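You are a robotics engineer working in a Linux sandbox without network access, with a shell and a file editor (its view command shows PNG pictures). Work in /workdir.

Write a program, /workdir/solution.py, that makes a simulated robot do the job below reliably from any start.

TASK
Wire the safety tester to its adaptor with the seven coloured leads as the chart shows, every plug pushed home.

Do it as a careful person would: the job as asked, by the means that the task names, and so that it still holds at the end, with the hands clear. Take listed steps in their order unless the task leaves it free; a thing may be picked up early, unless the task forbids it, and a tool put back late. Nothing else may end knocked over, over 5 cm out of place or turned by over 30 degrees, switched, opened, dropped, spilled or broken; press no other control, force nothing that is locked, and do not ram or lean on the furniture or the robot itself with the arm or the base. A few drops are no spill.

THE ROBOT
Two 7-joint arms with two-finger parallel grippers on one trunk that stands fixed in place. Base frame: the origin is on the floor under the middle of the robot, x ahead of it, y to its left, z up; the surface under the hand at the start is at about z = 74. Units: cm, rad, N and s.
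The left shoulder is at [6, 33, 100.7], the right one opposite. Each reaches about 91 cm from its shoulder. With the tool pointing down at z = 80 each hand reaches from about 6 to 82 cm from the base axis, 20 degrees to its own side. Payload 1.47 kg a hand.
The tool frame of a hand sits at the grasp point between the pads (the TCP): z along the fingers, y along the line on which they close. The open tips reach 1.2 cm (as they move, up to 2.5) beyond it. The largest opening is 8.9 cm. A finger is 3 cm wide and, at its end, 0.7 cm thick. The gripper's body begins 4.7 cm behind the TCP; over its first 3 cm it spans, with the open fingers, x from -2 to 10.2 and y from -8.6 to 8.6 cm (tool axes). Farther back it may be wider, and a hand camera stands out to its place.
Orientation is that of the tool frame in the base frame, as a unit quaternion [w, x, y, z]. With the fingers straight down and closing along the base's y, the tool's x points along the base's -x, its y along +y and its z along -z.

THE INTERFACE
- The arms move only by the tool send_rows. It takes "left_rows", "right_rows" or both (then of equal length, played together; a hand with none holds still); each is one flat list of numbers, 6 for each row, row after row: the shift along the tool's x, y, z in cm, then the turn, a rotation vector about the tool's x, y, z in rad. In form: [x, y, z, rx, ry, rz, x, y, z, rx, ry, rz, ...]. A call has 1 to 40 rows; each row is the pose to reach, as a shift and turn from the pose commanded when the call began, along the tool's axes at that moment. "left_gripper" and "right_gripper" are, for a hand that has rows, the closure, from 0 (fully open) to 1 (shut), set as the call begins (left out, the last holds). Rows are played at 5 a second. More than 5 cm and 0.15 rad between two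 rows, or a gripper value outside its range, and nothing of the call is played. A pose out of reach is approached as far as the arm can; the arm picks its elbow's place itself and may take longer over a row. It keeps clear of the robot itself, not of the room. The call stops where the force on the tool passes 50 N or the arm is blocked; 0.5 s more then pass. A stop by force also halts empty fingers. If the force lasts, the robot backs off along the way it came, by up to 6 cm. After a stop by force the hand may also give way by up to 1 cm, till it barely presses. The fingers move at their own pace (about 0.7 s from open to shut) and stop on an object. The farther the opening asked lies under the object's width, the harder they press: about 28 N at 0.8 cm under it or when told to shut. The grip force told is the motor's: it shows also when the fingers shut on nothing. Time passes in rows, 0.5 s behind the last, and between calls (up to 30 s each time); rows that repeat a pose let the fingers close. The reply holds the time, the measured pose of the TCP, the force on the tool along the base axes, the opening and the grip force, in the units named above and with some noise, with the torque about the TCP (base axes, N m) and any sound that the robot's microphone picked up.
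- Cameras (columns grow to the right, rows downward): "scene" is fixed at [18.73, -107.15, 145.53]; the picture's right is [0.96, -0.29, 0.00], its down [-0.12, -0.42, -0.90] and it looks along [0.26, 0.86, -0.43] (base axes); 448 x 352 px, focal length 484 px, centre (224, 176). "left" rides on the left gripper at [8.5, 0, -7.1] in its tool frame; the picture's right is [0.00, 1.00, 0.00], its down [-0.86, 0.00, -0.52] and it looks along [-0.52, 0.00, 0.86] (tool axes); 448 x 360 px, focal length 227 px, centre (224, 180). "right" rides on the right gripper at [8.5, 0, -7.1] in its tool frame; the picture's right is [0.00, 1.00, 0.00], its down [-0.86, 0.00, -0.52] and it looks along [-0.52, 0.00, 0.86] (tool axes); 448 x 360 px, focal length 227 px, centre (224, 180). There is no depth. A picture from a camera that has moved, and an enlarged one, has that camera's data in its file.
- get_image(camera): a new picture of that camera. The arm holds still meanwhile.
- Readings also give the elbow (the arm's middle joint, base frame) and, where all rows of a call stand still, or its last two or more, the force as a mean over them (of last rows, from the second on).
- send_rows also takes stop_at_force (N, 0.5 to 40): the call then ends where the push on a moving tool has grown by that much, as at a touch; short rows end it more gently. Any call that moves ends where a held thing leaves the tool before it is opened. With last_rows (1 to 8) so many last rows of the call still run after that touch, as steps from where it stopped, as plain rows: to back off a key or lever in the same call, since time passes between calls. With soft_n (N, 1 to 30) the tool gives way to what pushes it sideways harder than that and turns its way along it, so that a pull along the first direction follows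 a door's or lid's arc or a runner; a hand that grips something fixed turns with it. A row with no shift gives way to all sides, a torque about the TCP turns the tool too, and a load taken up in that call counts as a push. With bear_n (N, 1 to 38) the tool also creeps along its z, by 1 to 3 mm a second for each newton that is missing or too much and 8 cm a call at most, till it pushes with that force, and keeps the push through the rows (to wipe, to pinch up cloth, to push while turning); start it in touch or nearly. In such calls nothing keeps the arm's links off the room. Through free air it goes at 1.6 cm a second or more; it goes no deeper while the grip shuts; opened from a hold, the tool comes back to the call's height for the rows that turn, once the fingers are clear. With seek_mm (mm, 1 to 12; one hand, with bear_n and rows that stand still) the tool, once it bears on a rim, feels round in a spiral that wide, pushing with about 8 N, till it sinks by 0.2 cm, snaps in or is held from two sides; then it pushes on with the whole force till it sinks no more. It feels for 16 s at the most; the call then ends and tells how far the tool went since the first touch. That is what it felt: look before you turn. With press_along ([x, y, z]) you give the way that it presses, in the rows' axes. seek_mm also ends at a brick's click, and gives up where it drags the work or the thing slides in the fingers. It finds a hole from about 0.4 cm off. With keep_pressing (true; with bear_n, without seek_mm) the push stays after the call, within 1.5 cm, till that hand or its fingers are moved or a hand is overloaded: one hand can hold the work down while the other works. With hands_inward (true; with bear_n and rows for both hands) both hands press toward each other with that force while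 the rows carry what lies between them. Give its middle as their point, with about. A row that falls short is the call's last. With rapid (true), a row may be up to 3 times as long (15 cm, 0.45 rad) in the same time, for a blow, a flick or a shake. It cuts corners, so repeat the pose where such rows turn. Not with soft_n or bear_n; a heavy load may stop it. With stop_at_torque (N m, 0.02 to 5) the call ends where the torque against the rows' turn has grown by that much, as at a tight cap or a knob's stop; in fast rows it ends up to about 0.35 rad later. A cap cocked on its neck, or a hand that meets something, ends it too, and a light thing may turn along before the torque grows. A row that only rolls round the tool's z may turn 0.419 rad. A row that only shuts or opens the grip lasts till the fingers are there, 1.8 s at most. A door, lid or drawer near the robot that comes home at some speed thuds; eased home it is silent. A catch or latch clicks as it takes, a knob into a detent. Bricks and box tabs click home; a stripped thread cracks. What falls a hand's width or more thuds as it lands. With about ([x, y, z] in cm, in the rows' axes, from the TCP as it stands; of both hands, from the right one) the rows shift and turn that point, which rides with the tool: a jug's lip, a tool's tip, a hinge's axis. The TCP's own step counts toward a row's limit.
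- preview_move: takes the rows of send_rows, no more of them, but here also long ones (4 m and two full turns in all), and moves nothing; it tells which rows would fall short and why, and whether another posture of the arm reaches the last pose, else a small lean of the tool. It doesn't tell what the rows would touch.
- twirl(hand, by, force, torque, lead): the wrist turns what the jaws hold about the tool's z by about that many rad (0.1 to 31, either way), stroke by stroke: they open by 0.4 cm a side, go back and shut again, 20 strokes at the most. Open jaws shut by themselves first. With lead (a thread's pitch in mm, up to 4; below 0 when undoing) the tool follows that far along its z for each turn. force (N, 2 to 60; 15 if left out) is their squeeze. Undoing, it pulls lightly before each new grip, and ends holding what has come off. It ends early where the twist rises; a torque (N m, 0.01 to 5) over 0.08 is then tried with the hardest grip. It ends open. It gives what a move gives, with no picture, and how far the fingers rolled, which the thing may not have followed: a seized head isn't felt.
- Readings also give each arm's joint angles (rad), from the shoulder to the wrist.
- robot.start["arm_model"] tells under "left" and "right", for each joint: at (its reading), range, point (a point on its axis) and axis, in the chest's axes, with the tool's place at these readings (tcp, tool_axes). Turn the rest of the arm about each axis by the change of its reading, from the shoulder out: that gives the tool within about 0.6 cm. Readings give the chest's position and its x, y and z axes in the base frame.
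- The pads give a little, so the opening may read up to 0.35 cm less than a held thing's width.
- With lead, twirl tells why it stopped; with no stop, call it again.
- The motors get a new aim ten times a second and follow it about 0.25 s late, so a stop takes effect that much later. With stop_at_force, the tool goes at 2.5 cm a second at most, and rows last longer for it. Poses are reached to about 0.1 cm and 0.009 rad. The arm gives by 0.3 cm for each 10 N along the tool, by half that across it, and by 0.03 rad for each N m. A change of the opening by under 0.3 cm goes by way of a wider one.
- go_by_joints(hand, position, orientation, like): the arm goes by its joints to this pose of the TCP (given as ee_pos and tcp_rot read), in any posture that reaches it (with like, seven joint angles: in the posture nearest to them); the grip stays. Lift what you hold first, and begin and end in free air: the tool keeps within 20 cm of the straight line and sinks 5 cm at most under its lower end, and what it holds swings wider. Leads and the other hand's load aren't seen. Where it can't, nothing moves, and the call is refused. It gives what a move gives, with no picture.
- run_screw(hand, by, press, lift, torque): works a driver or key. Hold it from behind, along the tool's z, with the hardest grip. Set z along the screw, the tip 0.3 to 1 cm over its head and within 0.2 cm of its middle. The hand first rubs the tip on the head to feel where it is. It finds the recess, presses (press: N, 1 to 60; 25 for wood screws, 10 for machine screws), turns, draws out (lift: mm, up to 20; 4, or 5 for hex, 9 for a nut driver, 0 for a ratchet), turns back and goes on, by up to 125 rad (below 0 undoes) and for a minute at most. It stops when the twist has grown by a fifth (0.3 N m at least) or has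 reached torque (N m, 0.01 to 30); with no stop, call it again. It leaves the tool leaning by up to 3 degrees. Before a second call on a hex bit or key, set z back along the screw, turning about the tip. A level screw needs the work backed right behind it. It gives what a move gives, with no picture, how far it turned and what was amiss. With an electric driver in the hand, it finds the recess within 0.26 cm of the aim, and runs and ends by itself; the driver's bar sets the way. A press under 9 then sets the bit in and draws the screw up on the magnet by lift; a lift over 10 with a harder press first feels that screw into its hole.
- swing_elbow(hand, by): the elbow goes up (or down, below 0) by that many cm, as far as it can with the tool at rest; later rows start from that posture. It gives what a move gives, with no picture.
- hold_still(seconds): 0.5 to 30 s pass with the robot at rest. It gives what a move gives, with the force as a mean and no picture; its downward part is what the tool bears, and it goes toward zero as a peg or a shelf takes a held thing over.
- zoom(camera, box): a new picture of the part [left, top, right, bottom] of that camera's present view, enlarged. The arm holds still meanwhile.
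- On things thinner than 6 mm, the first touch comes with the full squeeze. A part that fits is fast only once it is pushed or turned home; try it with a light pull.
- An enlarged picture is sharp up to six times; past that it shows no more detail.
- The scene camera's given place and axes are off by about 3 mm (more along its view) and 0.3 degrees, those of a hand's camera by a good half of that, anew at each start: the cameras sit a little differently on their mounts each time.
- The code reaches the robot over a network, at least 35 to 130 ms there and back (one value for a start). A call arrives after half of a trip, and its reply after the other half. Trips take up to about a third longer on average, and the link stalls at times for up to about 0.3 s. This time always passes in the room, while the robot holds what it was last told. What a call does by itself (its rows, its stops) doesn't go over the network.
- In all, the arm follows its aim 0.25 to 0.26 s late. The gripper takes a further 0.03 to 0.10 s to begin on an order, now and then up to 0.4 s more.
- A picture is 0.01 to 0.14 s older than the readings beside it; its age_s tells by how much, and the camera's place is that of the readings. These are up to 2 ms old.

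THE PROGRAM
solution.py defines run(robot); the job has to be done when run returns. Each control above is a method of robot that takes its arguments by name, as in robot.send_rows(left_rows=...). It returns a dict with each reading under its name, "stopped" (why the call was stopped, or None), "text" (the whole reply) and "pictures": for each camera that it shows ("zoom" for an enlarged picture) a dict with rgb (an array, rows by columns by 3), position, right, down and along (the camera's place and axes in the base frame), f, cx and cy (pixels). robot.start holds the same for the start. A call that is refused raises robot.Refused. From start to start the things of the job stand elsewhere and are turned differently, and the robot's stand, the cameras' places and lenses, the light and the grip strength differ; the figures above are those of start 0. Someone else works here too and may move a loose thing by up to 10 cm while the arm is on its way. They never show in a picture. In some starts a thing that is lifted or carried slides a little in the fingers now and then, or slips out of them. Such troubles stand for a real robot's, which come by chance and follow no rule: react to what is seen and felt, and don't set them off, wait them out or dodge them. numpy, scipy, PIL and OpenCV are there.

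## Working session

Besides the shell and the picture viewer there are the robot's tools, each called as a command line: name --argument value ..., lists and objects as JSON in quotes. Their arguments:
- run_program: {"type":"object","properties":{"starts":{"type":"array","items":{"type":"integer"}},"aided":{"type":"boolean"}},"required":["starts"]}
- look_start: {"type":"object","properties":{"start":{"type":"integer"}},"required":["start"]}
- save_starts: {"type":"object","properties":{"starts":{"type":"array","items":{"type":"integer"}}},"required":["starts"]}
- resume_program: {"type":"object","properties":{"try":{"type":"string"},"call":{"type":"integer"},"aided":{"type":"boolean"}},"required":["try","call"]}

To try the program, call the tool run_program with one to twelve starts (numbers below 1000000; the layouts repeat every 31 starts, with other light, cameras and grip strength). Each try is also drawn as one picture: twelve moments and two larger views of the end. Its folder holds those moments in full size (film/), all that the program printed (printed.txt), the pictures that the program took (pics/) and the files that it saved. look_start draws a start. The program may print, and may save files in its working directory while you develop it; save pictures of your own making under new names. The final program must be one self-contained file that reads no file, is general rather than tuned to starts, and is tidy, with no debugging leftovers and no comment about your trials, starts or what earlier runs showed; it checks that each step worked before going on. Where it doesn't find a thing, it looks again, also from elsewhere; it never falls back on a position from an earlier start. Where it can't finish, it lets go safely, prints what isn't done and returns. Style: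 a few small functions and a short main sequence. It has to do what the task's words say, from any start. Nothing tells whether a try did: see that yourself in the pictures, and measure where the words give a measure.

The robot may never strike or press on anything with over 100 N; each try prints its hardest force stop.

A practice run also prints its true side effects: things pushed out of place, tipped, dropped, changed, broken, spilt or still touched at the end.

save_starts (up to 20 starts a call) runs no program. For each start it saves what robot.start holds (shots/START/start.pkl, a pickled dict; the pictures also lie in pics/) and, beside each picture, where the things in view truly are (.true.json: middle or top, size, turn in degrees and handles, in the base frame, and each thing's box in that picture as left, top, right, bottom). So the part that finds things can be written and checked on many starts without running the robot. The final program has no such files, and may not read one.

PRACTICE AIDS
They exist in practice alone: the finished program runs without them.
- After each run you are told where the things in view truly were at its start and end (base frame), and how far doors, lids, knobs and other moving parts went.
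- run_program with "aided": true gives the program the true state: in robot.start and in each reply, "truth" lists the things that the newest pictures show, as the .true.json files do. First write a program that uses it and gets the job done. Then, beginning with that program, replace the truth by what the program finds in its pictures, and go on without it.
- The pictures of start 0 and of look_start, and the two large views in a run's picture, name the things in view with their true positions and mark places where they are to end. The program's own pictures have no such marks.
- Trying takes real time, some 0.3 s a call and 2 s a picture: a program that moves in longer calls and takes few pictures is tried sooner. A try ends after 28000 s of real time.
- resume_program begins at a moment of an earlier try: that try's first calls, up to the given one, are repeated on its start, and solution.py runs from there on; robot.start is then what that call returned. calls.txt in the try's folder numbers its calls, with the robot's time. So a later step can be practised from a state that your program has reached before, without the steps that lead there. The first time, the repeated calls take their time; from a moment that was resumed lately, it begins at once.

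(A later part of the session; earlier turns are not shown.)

View /workdir/tmp/a.png

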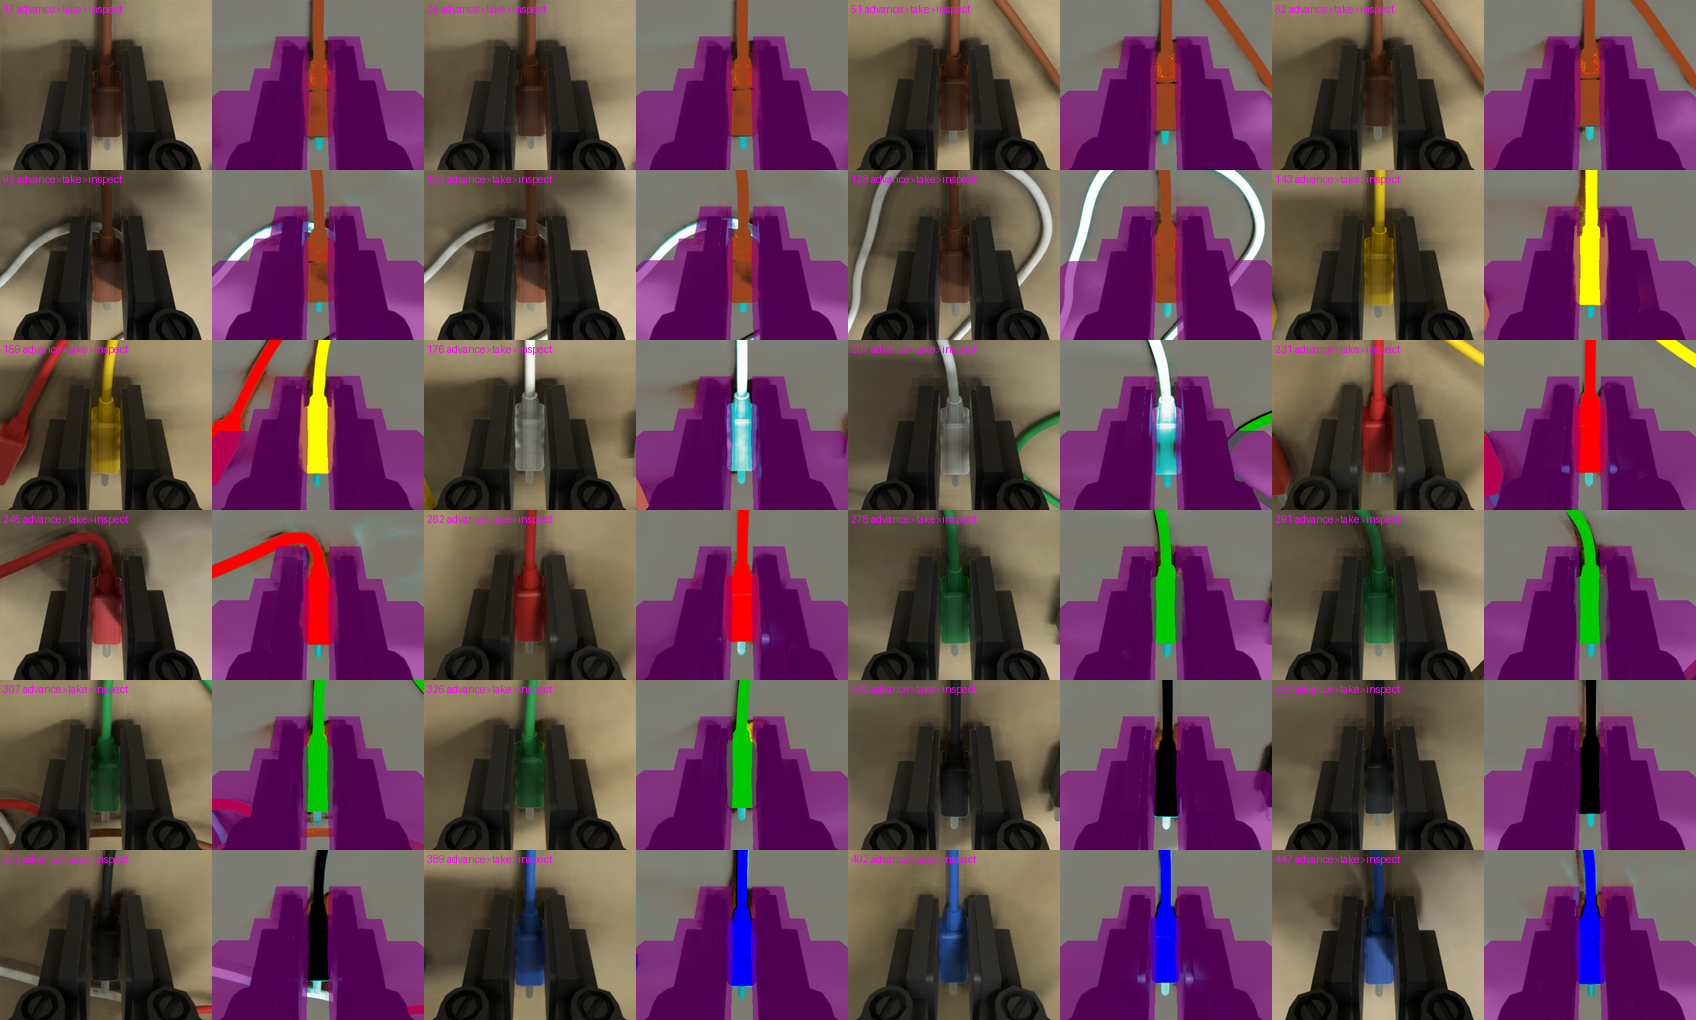

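```bash
cd /workdir && ls && wc -l src/*.py dbg.py && cat src/10_head.py src/20_see.py
```

```text
an_col.py
an_col2.py
an_lay.py
build.sh
dbg.py
fake.py
geo.py
kin.py
lib0.py
maps.py
off.py
pics
pics.py
probe_tail.py
runs
shots
solution.py
src
start0
t1.py
t2.py
t3.py
tmp
tools_mont.py
   85 src/10_head.py
  296 src/20_see.py
  134 src/30_move.py
   92 src/40_plan.py
  198 src/50_job.py
   32 dbg.py
  837 total
"""Wires the safety tester to its adaptor with the seven leads.

The left hand serves the tester, the right hand the adaptor. Lead by lead, both plugs are found
with the hand cameras, picked up, carried over and pushed in until they snap home. A plug beyond
its hand's reach is passed on over the bench, a hemmed-in one is first drawn into the open.
Lengths are in cm and angles in rad; a hand's pose is (x, y, z, yaw, lean).
"""
from collections import Counter
from functools import cached_property

import cv2
import numpy as np
from scipy.ndimage import map_coordinates, maximum_filter
from scipy.optimize import least_squares
from scipy.spatial.transform import Rotation

# The chart: each lead's socket on the tester (L N PE HV RET TA TB) and on the adaptor (1 to 7).
TESTER = ("L", "N", "PE", "HV", "RET", "TA", "TB")
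CHART = {"brown": ("L", 3), "blue": ("N", 1), "green": ("PE", 5), "red": ("HV", 2),
         "black": ("RET", 7), "yellow": ("TA", 4), "white": ("TB", 6)}
HANDS = ("left", "right")
SIDE = {"left": 1, "right": -1}
OTHER = {"left": "right", "right": "left"}

# The boxes.
BENCH_Z = 74.0
SOCKET_PITCH, SOCKET_RISE, ROW_OFFSET = 2.8, 4.5, 12.0
SOCKET_Z = BENCH_Z + SOCKET_RISE
BOX_HEIGHT = {"left": 12.2, "right": 9.0}
BOX_HALF_WIDTH, BOX_DEPTH = 11.3, 17.0

# A plug, measured from the middle of its body.
BODY_HALF, PIN = 1.38, 1.5
PLUG_Z, CABLE_Z = BENCH_Z + 0.6, BENCH_Z + 0.25

# The lead colours and bare metal, as log ratios of red, green and blue to the bench's wood.
TINTS = {"brown": (-0.13, -0.47, -0.57), "blue": (-1.02, -0.32, 0.54), "green": (-0.87, 0.13, -0.20),
         "red": (0.22, -0.79, -0.61), "black": (-0.95, -0.82, -0.58), "yellow": (0.30, 0.27, -0.68),
         "white": (0.30, 0.42, 0.66), "grey": (-0.22, -0.12, 0.06)}

# The gripper.
FULL_OPENING, FINGER_REACH = 8.9, 2.5
WORK_GAP, RELEASE_GAP = 2.4, 2.0
GRIP_BACK = 1.3
PICK_Z = BENCH_Z + FINGER_REACH + 0.4
PINCH_Z = BENCH_Z + FINGER_REACH + 0.05
CARRY_Z, HOVER_Z, CLEAR_Z = BENCH_Z + 10.5, BENCH_Z + 12.5, BENCH_Z + 17

# How far apart a lead's plugs may be before one drags the other, and the length of its cable.
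SLACK, CABLE = 39.0, 43.0

# The arms, with the tool pointing down.
SHOULDER, REACH = (6.0, 33.0), 70.5
EASY_POSTURE = [1.1, -0.55, -0.43, 2.03, -0.22, 1.6, -2.4]


def heading(yaw):
    return np.array([np.cos(yaw), np.sin(yaw), 0.0])


def turned(yaw, pitch=0.0):
    """Axes that point along yaw, raised at the front by pitch."""
    c, s, p, q = np.cos(yaw), np.sin(yaw), np.cos(pitch), np.sin(pitch)
    return np.array([[c * p, -s, -c * q], [s * p, c, -s * q], [q, 0.0, p]])


def wrap(angle):
    return (angle + np.pi) % (2 * np.pi) - np.pi


def lattice(xs, ys, zs):
    return np.stack(np.meshgrid(xs, ys, zs, indexing="ij"), -1).astype(float)


def corners(xs, ys, zs):
    return lattice(xs, ys, zs).reshape(-1, 3)


def span(low, high, step):
    return np.linspace(low, high, round((high - low) / step) + 1)


def apart(a, b):
    return np.linalg.norm((np.asarray(a) - b)[..., :2], axis=-1)



# ---------------------------------------------------------------- pictures

class View:
    """A hand camera's picture, with the part that the fingers and the boxes leave free."""

    def __init__(self, picture, pose, gap, boxes=()):
        self.rgb = np.asarray(picture["rgb"], np.float32)
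        self.origin = np.array(picture["position"], float)
        self.axes = np.array([picture[k] for k in ("right", "down", "along")], float)
        self.focal = picture["f"]
        self.centre = np.array([picture["cx"], picture["cy"]]) - 0.5
        self.clear = np.ones(self.rgb.shape[:2], np.float32)
        for part in finger_parts(gap):
            self.hide(self.clear, pose[:3] + part @ turned(pose[3], pose[4]).T)
        self.open = self.clear.copy()
        for box in boxes:
            self.hide(self.open, box.outline())
        self.inset = cv2.distanceTransform(np.pad(self.open, 1).astype(np.uint8), cv2.DIST_L2, 3)[1:-1, 1:-1]

    def project(self, points):
        local = (np.asarray(points, float) - self.origin) @ self.axes.T
        return self.centre + self.focal * local[..., :2] / np.maximum(local[..., 2:], 1.0)

    def hide(self, mask, points):
        cv2.fillConvexPoly(mask, cv2.convexHull(np.round(self.project(points)).astype(np.int32)), 0)

    def sample(self, image, points):
        u, v = np.moveaxis(self.project(points), -1, 0)
        return map_coordinates(image, [v, u], order=1)

    def sharpness(self, points):
        """Pixels to a cm at these points; less near the rim of the free part, 0 beyond it."""
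        return np.minimum(self.focal / np.linalg.norm(points - self.origin, axis=-1), self.sample(self.inset, points) / 3)

    @cached_property
    def shares(self):
        return classify(self.rgb, self.open > 0, self.focal / 20)


def finger_parts(gap):
    """Convex parts of both fingers and their linkage, in the axes of turned()."""
    parts = [corners((-2.2, 2.0), (-12, 12), (3.6, 5.0))]
    for side in (1, -1):
        across = side * (gap / 2 + np.array([-0.2, 0.95, 1.45, 2.2, 4.2]))
        parts += [corners((-1.65, 1.65), across[[0, 1]], (-2.65, 2.0)),
                  corners((-1.6, 1.6), across[[0, 2]], (-0.9, 2.0)),
                  np.vstack([corners((-1.9, 1.9), across[[0, 3]], (0.4,)),
                             corners((-2.0, 2.0), across[[0, 4]], (4.0,))])]
    return parts


def chroma(logs):
    return np.stack([logs[0] - logs[1], logs[2] - logs[1]])


def wood_colour(logs, usable, reach):
    """The colour that bare wood has around each pixel."""
    hue = chroma(logs)
    woody = usable & (np.abs(hue[0] - 0.15) < 0.15) & (np.abs(hue[1] + 0.28) < 0.17) & (logs[1] > 3.9)
    if woody.sum() > 100:
        woody &= np.linalg.norm(hue - np.median(hue[:, woody], 1)[:, None, None], axis=0) < 0.08

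    def blurred(image):
        small = cv2.resize(image, None, fx=0.25, fy=0.25, interpolation=cv2.INTER_AREA)
        return cv2.resize(cv2.GaussianBlur(small, (0, 0), reach / 4), image.shape[::-1]) + 0.01 * image.mean()

    weight = woody.astype(np.float32) + 1e-6
    return np.stack([blurred(plane * weight) / blurred(weight) for plane in logs])


def classify(rgb, usable, reach):
    """How much of each pixel is each tint, judged against the wood to cancel light and colour cast."""
    logs = np.moveaxis(np.log(cv2.GaussianBlur(rgb, (0, 0), 0.6) + 4), -1, 0).copy()
    wood = wood_colour(logs, usable, reach)
    shares = {name: 0.0 for name in (*TINTS, "wood")}
    for name, part in [("wood", 1.0)] + [(name, part) for name in TINTS for part in (1.0, 0.5)]:
        tint = np.log(1 - part + part * np.exp(TINTS.get(name, (0, 0, 0)))).astype(np.float32)
        miss = logs - np.minimum(wood + tint[:, None, None], np.float32(np.log(259)))
        light = miss.mean(0)
        shade = {"wood": 0.3, "white": 0.22, "grey": 0.2}.get(name, 0.4)
        spread = float(0.05 + 0.14 * np.linalg.norm(chroma(tint)) + 0.13 * tint.mean() ** 2)
        cost = np.maximum(-light / shade, light / 0.2) ** 2 + (chroma(miss) ** 2).sum(0) / spread ** 2
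        odds = part ** 2 * (1 + cost / 12) ** -8
        shares[name] += odds * part
        shares["wood"] += odds * (1 - part)
    total = sum(shares.values())
    shares = {name: value / total for name, value in shares.items()}
    return {**shares, "leads": sum(shares[colour] for colour in CHART)}


# ---------------------------------------------------------------- the boxes

class Box:
    """The tester or the adaptor, given by the middle and the yaw of its row of sockets."""

    def __init__(self, side, middle, yaw=0.0):
        self.side, self.middle, self.yaw = side, np.array(middle, float), yaw

    def place(self, local):
        return self.middle + np.asarray(local, float) @ turned(self.yaw).T

    def sockets(self):
        return self.place(corners(0, SOCKET_PITCH * np.arange(3, -4, -1), 0))

    def socket(self, colour):
        name, number = CHART[colour]
        return self.sockets()[TESTER.index(name) if self.side == "left" else number - 1]

    def outline(self):
        half = BOX_HALF_WIDTH + 0.3
        return self.place(corners((-0.3, BOX_DEPTH), (-half, half),
                                  (-SOCKET_RISE, BOX_HEIGHT[self.side] + 0.3 - SOCKET_RISE)))

    def distance(self, points):
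        local = (points - self.middle) @ turned(self.yaw)
        beyond = np.stack([np.abs(local[..., 0] - BOX_DEPTH / 2) - BOX_DEPTH / 2,
                           np.abs(local[..., 1]) - BOX_HALF_WIDTH,
                           local[..., 2] + SOCKET_RISE - BOX_HEIGHT[self.side]], -1)
        return np.linalg.norm(np.maximum(beyond, 0), axis=-1)


def spot_boxes(views):
    """Rough places of both boxes: where fourteen dark discs stand in line on a light panel."""
    grid = lattice(span(44, 82, 0.25), span(-48, 52, 0.2), SOCKET_Z)[:, :, 0]
    discs, seen = 0.0, 1e-3
    for view in views:
        light = np.log(view.rgb.mean(-1) + 10)
        inside = np.max([view.sample(light, grid + (0, *at))
                         for at in ((0.5, 0), (-0.5, 0), (0, 0.5), (0, -0.5))], 0)
        around = np.min([view.sample(light, grid + (0, *at)) for at in ((1.4, 0), (-1.4, 0), (0, -1.3))], 0)
        free = view.sample(view.clear, grid)
        discs, seen = discs + free * np.clip(around - inside, -0.1, 0.6), seen + free
    steps = [round((SIDE[side] * ROW_OFFSET + k * SOCKET_PITCH) / 0.2) for side in SIDE for k in range(-3, 4)]
    score = np.mean([np.roll(discs / seen, -step, 1) for step in steps], 0)
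    i, j = np.unravel_index(score.argmax(), score.shape)
    if score[i, j] < 0.15:
        return None
    return {side: Box(side, grid[i, j] + (0, SIDE[side] * ROW_OFFSET, 0)) for side in SIDE}


def measure_box(view, box):
    """Fits the row of sockets to a close picture; None if the picture doesn't bear it out."""
    grey = view.rgb.mean(-1)
    patch = corners(0, *[span(-1.2, 1.2, 0.04)] * 2) @ turned(box.yaw).T
    pixels = []
    for socket in box.sockets():
        for _ in range(6):
            level = view.sample(grey, socket + patch)
            dark, light = np.percentile(level, (10, 80))
            weight = np.clip((0.7 * light + 0.3 * dark - level) / (0.4 * (light - dark) + 1), 0, 1)
            weight *= np.linalg.norm(patch, axis=1) < 0.92
            socket = socket + weight @ patch / (weight.sum() + 1e-6)
        pixels.append(view.project(socket))
    fit = least_squares(lambda p: (view.project(Box(box.side, p[:3], p[3]).sockets()) - pixels).ravel(),
                        [*box.middle, box.yaw])
    error = np.abs(fit.fun).max() * np.linalg.norm(box.middle - view.origin) / view.focal
    if error > 0.12 or np.linalg.norm(fit.x[:3] - box.middle) > 1.5:
        return None
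    return Box(box.side, (*fit.x[:2], SOCKET_Z), fit.x[3])


# ---------------------------------------------------------------- the leads

class Plug:
    """The middle of a plug's body, the way its pin points and how well a picture bore that out."""

    def __init__(self, colour, at, yaw, match=0.0):
        self.colour, self.at, self.yaw, self.match = colour, np.array(at, float), wrap(yaw), match

    def place(self, local):
        return self.at + np.asarray(local, float) @ turned(self.yaw).T


def cone(start, end, first, last):
    ring = np.array([(0, np.cos(a), np.sin(a)) for a in np.arange(8) * np.pi / 4])
    return np.vstack([ring * first + (start, 0, 0), ring * last + (end, 0, 0)])


BODY_SHAPE = corners((-BODY_HALF, BODY_HALF), (-0.58, 0.58), (-0.55, 0.55))
TAIL_SHAPE = (cone(-BODY_HALF, -2.15, 0.38, 0.27), cone(-2.15, -3.6, 0.19, 0.19))
PIN_SHAPE = cone(BODY_HALF, BODY_HALF + PIN, 0.18, 0.15)


class Patch:
    """A square of a picture, seen as from straight above, on which a plug's outline is tried."""
    CELL, SIZE = 0.07, 160

    def __init__(self, view, at, colour):
        self.view, self.at = view, np.array(at, float)
        steps = (np.arange(self.SIZE) - self.SIZE / 2) * self.CELL
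        grid = self.at + lattice(steps, steps, 0)[:, :, 0]
        seen = view.sample(view.clear, grid)
        own, leads, grey = (seen * view.sample(view.shares[name], grid) for name in (colour, "leads", "grey"))
        self.body = own - (seen - leads) - 0.3 * (leads - own)
        self.pin = 0.5 * grey - own

    def cover(self, parts, plug):
        mask = np.zeros((self.SIZE, self.SIZE), np.uint8)
        for part in parts:
            rays = plug.place(part) - self.view.origin
            flat = self.view.origin + rays * (self.at[2] - self.view.origin[2]) / rays[:, 2:] - self.at
            cells = (flat[:, 1::-1] / self.CELL + self.SIZE / 2) * 16
            cv2.fillConvexPoly(mask, cv2.convexHull(cells.astype(np.int32)), 1, shift=4)
        return mask

    def score(self, plug):
        body = self.cover((BODY_SHAPE, *TAIL_SHAPE), plug)
        return self.body[body > 0].sum() + self.pin[self.cover([PIN_SHAPE], plug) > body].sum()

    def match(self, plug):
        """Near 1 where the body's outline is filled with the colour and its surroundings are not."""
        body = self.cover([BODY_SHAPE], plug)
        core, near, far = (cv2.erode(body, np.ones((3, 3))), *(cv2.dilate(body, np.ones((n, n))) for n in (7, 21)))
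        return self.body[core > 0].mean() - np.maximum(self.body[far > near], 0).mean()


def climb(score, start, steps):
    """Pattern search for the highest score, with the steps halved three times."""
    best, value = np.array(start, float), score(start)
    for halving in range(4):
        for _ in range(8):
            before = value
            for step in np.vstack([np.diag(steps), -np.diag(steps)]) / 2 ** halving:
                tried = score(best + step)
                if tried > value:
                    best, value = best + step, tried
            if value == before:
                break
    return value, tuple(best)


def fit_plug(view, colour, seed):
    patch = Patch(view, seed, colour)

    def posed(p):
        return Plug(colour, (p[0], p[1], seed[2]), p[2])

    def score(p):
        return patch.score(posed(p))

    rough = max((np.array([*seed[:2], yaw]) for yaw in np.arange(16) * np.pi / 8), key=score)
    plug = posed(max(climb(score, rough + (0, 0, flip), (0.3, 0.3, 0.16)) for flip in (0, np.pi))[1])
    plug.match = patch.match(plug)
    return plug


class Sight:
    """What several views show together; each point is taken from the one that shows it best."""
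    CELL = 0.2

    def __init__(self, views, low, high):
        self.views = views
        self.grid = lattice(*(span(a, b, self.CELL) for a, b in zip(low, high)), PLUG_Z)[:, :, 0]

    def best(self, points):
        """The number of the best view of each point, -1 if none shows it."""
        return np.argmax([np.full(points.shape[:-1], 1e-3)] + [view.sharpness(points) for view in self.views], 0) - 1

    def share(self, name, points, best=None):
        best = self.best(points) if best is None else best
        shares = np.zeros(best.shape, np.float32)
        for number, view in enumerate(self.views):
            shares[best == number] = view.sample(view.shares[name], points[best == number])
        return shares

    def foreign(self, colour, points):
        return self.share("leads", points) - self.share(colour, points)

    @cached_property
    def source(self):
        return self.best(self.grid)

    def plan(self, name):
        return self.share(name, self.grid, self.source)

    @cached_property
    def bench(self):
        """The cells of the wooden top, the leads on it included."""
        wood = cv2.morphologyEx((self.plan("wood") > 0.6).astype(np.uint8), cv2.MORPH_OPEN, np.ones((15, 15)))
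        if wood.any():
            cv2.fillConvexPoly(wood, cv2.convexHull(cv2.findNonZero(wood)), 1)
        return wood

    def plugs(self, colour):
        """The plugs of a colour that lie on the bench, the best match first."""
        tint = cv2.GaussianBlur(self.plan(colour) * self.bench, (0, 0), 2.4)
        seeds = np.argwhere((tint == maximum_filter(tint, 9)) & (tint > 0.45))
        seeds = sorted(map(tuple, seeds), key=lambda seed: -tint[seed])[:6]
        fits = [fit_plug(self.views[max(self.source[seed], 0)], colour, self.grid[seed]) for seed in seeds]
        found = []
        for plug in sorted(fits, key=lambda plug: -plug.match):
            if plug.match > 0.35 and all(apart(plug.at, other.at) > 1.15 for other in found):
                found.append(plug)
        return found
```

```bash
cd /workdir && cat src/30_move.py src/40_plan.py
```

```text
# ---------------------------------------------------------------- moving

def bearing(hand, at):
    """The way from a hand's shoulder to a point, and how far that is on the level."""
    dx, dy = at[0] - SHOULDER[0], at[1] - SIDE[hand] * SHOULDER[1]
    return np.arctan2(dy, dx), np.hypot(dx, dy)


def wrist_turn(hand, pose):
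    """How far a pose turns the wrist from near its stop; it has a whole turn's way from there."""
    return wrap(SIDE[hand] * (pose[3] - bearing(hand, pose)[0]) - 1.7) + 1.7


def reaches(hand, pose):
    spare = REACH - bearing(hand, pose)[1]
    return spare > 0 and -0.11 * np.sqrt(spare) < wrist_turn(hand, pose) < 3.6


def unwound(hand, pose):
    """The same pose with its yaw counted the way the wrist gets there."""
    pose = np.array(pose, float)
    pose[3] = bearing(hand, pose)[0] + SIDE[hand] * wrist_turn(hand, pose)
    return pose


def pose_at(at, yaw=0.0, lean=0.0):
    return np.array([*at, yaw, lean], float)


def shifted(pose, ahead=0.0, left=0.0, up=0.0):
    return pose_at(pose[:3] + turned(pose[3]) @ (ahead, left, up), *pose[3:])


def easy_pose(hand, at, lean=0.0):
    """A pose at a point that faces ahead, or outward where the wrist's stop asks for it."""
    return pose_at(at, SIDE[hand] * max(SIDE[hand] * bearing(hand, at)[0] - 0.1, 0), lean)


def tool_axes(pose):
    return turned(pose[3], pose[4]) * (-1, 1, -1)


class Arms:
    """Moves the hands through poses and keeps the last readings."""

    def __init__(self, robot):
        self.robot, self.reading = robot, robot.start
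        self.aim, self.goal = {}, {}
        self.resume()

    def frame(self, hand):
        w, x, y, z = self.reading[f"{hand}_tcp_rot"]
        return np.array(self.reading[f"{hand}_ee_pos"]), Rotation.from_quat([x, y, z, w]).as_matrix()

    def pose(self, hand):
        at, axes = self.frame(hand)
        return unwound(hand, [*at, np.arctan2(-axes[0, 1], axes[1, 1]), np.arcsin(-axes[2, 0])])

    def gap(self, hand):
        return self.reading[f"{hand}_finger_gap"]

    def force(self, hand):
        return np.array(self.reading[f"{hand}_force"])

    def resume(self, hands=HANDS):
        """Goes on from where the hands are, as the robot does after a stop."""
        for hand in hands:
            self.aim[hand], self.goal[hand] = self.frame(hand), self.pose(hand)

    def unwind(self):
        """Brings a wrist that stands beyond its stop round to the side that the job needs."""
        for hand in HANDS:
            if self.reading[f"{hand}_joint angles"][6] > 0:
                self.reading = self.robot.go_by_joints(
                    hand=hand, position=[35, SIDE[hand] * 22, 112], orientation=[0, 0, 1, 0], like=EASY_POSTURE)
                self.resume([hand])

    def steps(self, hand, waypoints, step):
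        poses = [self.goal[hand]]
        for pose in waypoints:
            way = unwound(hand, pose) - poses[-1]
            count = max(np.linalg.norm(way[:3]) / step, np.linalg.norm(way[3:]) / 0.13, 1)
            poses += list(np.linspace(poses[-1], poses[-1] + way, int(np.ceil(count)) + 1)[1:])
        return poses[1:]

    def send(self, poses, gap, options):
        """One call with a row for each pose; False if it was cut short."""
        call = dict(options)
        for hand, path in poses.items():
            at, axes = self.aim[hand]
            call[f"{hand}_rows"] = [float(value) for pose in path for value in (
                *axes.T @ (pose[:3] - at), *Rotation.from_matrix(axes.T @ tool_axes(pose)).as_rotvec())]
            if gap is not None:
                call[f"{hand}_gripper"] = 1 - gap / FULL_OPENING
            self.aim[hand], self.goal[hand] = (path[-1][:3], tool_axes(path[-1])), path[-1]
        self.reading = self.robot.send_rows(**call)
        short = [hand for hand in poses if self.reading["stopped"] or "bear_n" in options
                 or np.linalg.norm((self.pose(hand) - self.goal[hand]) * (1, 1, 1, 10, 10)) > 1.5]
        self.resume(short)
        return not short

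    def move_both(self, waypoints, gap=None, step=4.5, **options):
        paths = {hand: self.steps(hand, poses, step) for hand, poses in waypoints.items()}
        count = max(map(len, paths.values()))
        paths = {hand: path + path[-1:] * (count - len(path)) for hand, path in paths.items()}
        return all(self.send({hand: path[i:i + 23] for hand, path in paths.items()}, gap, options)
                   for i in range(0, count, 23))

    def move(self, hand, *waypoints, **options):
        return self.move_both({hand: waypoints}, **options)

    def approach(self, hand, *waypoints, **options):
        """Moves one hand while the other makes room for it."""
        other = OTHER[hand]
        aside, paths = self.goal[other].copy(), {hand: waypoints}
        room = max(SIDE[other] * pose[1] for pose in waypoints) + 30
        if SIDE[other] * aside[1] < room:
            paths[other] = [easy_pose(other, (aside[0], SIDE[other] * room, aside[2]), aside[4])]
        return self.move_both(paths, **options)

    def raised(self, hand):
        return shifted(self.goal[hand], up=max(CLEAR_Z - self.goal[hand][2], 0))

    def trim(self, hand, pose):
        """Takes out what the arm's friction left of the way to a pose."""
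        miss = np.array(pose[:3]) - self.pose(hand)[:3]
        if np.abs(miss).max() > 0.12:
            self.move(hand, self.goal[hand] + (*miss, 0, 0))

    def look(self, hand, box, boxes=()):
        picture = self.robot.zoom(camera=hand, box=box)["pictures"]["zoom"]
        return View(picture, self.pose(hand), self.gap(hand), boxes)


# ---------------------------------------------------------------- planning

GRIPPER_SHAPE = np.vstack([corners((-1.6, 1.6), (-2.7, 2.7), (-2.5, 0)),
                           corners((-1, 1), (-6.5, -4.5, 4.5, 6.5), (4.2,)),
                           corners((-3, 0, 2.3), span(-5.2, 5.2, 2.6), (4.5, 8)),
                           corners((-10.3, -7, 3.5, 5.7), (-2, 0, 2), (7.6,)), corners((-10.3, -7), (-1.5, 1.5), (4.7,))])


def fits(hand, pose, boxes):
    """Whether a hand gets to a pose without touching a box."""
    shape = pose[:3] + GRIPPER_SHAPE @ turned(pose[3]).T
    return reaches(hand, pose) and min(box.distance(shape).min() for box in boxes.values()) > 0.5


def hands_for(pose, boxes):
    return sorted((hand for hand in HANDS if fits(hand, pose, boxes)), key=lambda hand: bearing(hand, pose)[1])


def grip_on(plug):
    """The pose that holds a plug by the rear of its body, with the fingertips over lying cables."""
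    return pose_at(plug.place((-GRIP_BACK, 0, PICK_Z - PLUG_Z)), plug.yaw)


def covered(sight, plug):
    """The share of a plug's top that other cables hide."""
    top = np.vstack([corners(span(-1.1, 1.1, 0.1), (-0.25, 0, 0.25), 0.55), corners(span(-2.8, -1.8, 0.05), 0, 0.1)])
    return sight.foreign(plug.colour, plug.place(top)).mean()


def clutter(sight, colour, pose):
    """The share of the bench between and under the fingers that other leads take."""
    window = corners(span(-1.8, 1.8, 0.15), span(-2, 2, 0.15), CABLE_Z - pose[2])
    return sight.foreign(colour, pose[:3] + window @ turned(pose[3]).T).mean()


def crowded(pose, plugs):
    """Whether a fingertip would come down on one of these plugs."""
    points = [plug.place((along, 0, 0)) for plug in plugs for along in (-1.3, 0, 1.3, 2.4)]
    local = np.abs((np.reshape(points, (-1, 3)) - pose[:3]) @ turned(pose[3]))
    return ((local[:, 0] < 2.0) & (local[:, 1] < 2.45)).any()


def follow(sight, plug, length=24):
    """Points a cm apart on the cable that leaves a plug, each with the way back to the plug."""
    at, yaw, turns = plug.place((-2.3, 0, CABLE_Z - PLUG_Z)), plug.yaw, span(-0.6, 0.6, 0.06)
    for _ in range(length):
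        rays = at - np.array([np.outer(span(0.4, 2.4, 0.2), heading(yaw + turn)) for turn in turns])
        evidence = sight.share(plug.colour, rays).mean(1) - 0.2 * turns ** 2
        if evidence.max() < 0.1:
            return
        yaw += turns[evidence.argmax()]
        at = at - heading(yaw)
        yield at, yaw


def drape(boxes, colour):
    """The line that a lead's cable takes once both its plugs are in."""
    first, last = (boxes[side].socket(colour) - (3.5, 0, 0) for side in SIDE)
    back = np.array([0.59 * np.sqrt(CABLE ** 2 - apart(first, last) ** 2), 0, 0])
    t = span(0, 1, 0.02)[:, None]
    return first + (last - first) * t * t * (3 - 2 * t) - 3 * back * t * (1 - t)


def resting_place(sight, boxes, hand, colour, side, other_end, holding):
    """Where to lay a plug: on bare bench, on the way to its socket and within its cable's slack.

    holding turns a plug's place into the hand's pose; the result is that pose.
    """
    socket, other_socket = boxes[side].socket(colour), boxes[OTHER[side]].socket(colour)
    taken = sight.plan("leads") - sight.plan(colour) + (1 - sight.bench)
    taken = cv2.blur(taken.astype(np.float32), (25, 17), borderType=cv2.BORDER_CONSTANT)
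    edge = 1 - cv2.erode(sight.bench, np.ones((31, 31)), borderValue=0)
    x, y = sight.grid[..., 0], sight.grid[..., 1]
    lane = max(SIDE[side] * other_socket[1] + 2, SIDE[side] * other_end[1] + 4)
    cost = (40 * taken + 20 * edge + 0.1 * np.abs(x - socket[0] + 23) + np.maximum(x - socket[0] + 14, 0)
            + 0.06 * np.abs(y - socket[1]) + 0.4 * np.maximum(apart(sight.grid, other_end) - SLACK + 2, 0)
            + 2 * np.maximum(lane - SIDE[side] * y, 0))
    takers = hands_for(seat_pose(boxes, colour, side, -3), boxes)
    for at in sight.grid[::4, ::4].reshape(-1, 3)[np.argsort(cost[::4, ::4], axis=None)]:
        for yaw in SIDE[side] * np.array([0.4, 0.2, 0, -0.3]):
            plug = Plug(colour, at, yaw)
            if fits(hand, holding(plug), boxes) and any(reaches(taker, grip_on(plug)) for taker in takers):
                return holding(plug)
    return None


def seat_pose(boxes, colour, side, ahead=0.0):
    """The pose that holds a plug when it is home, or that far ahead of there."""
    box = boxes[side]
    return shifted(grip_on(Plug(colour, box.socket(colour), box.yaw)), ahead - BODY_HALF)
```

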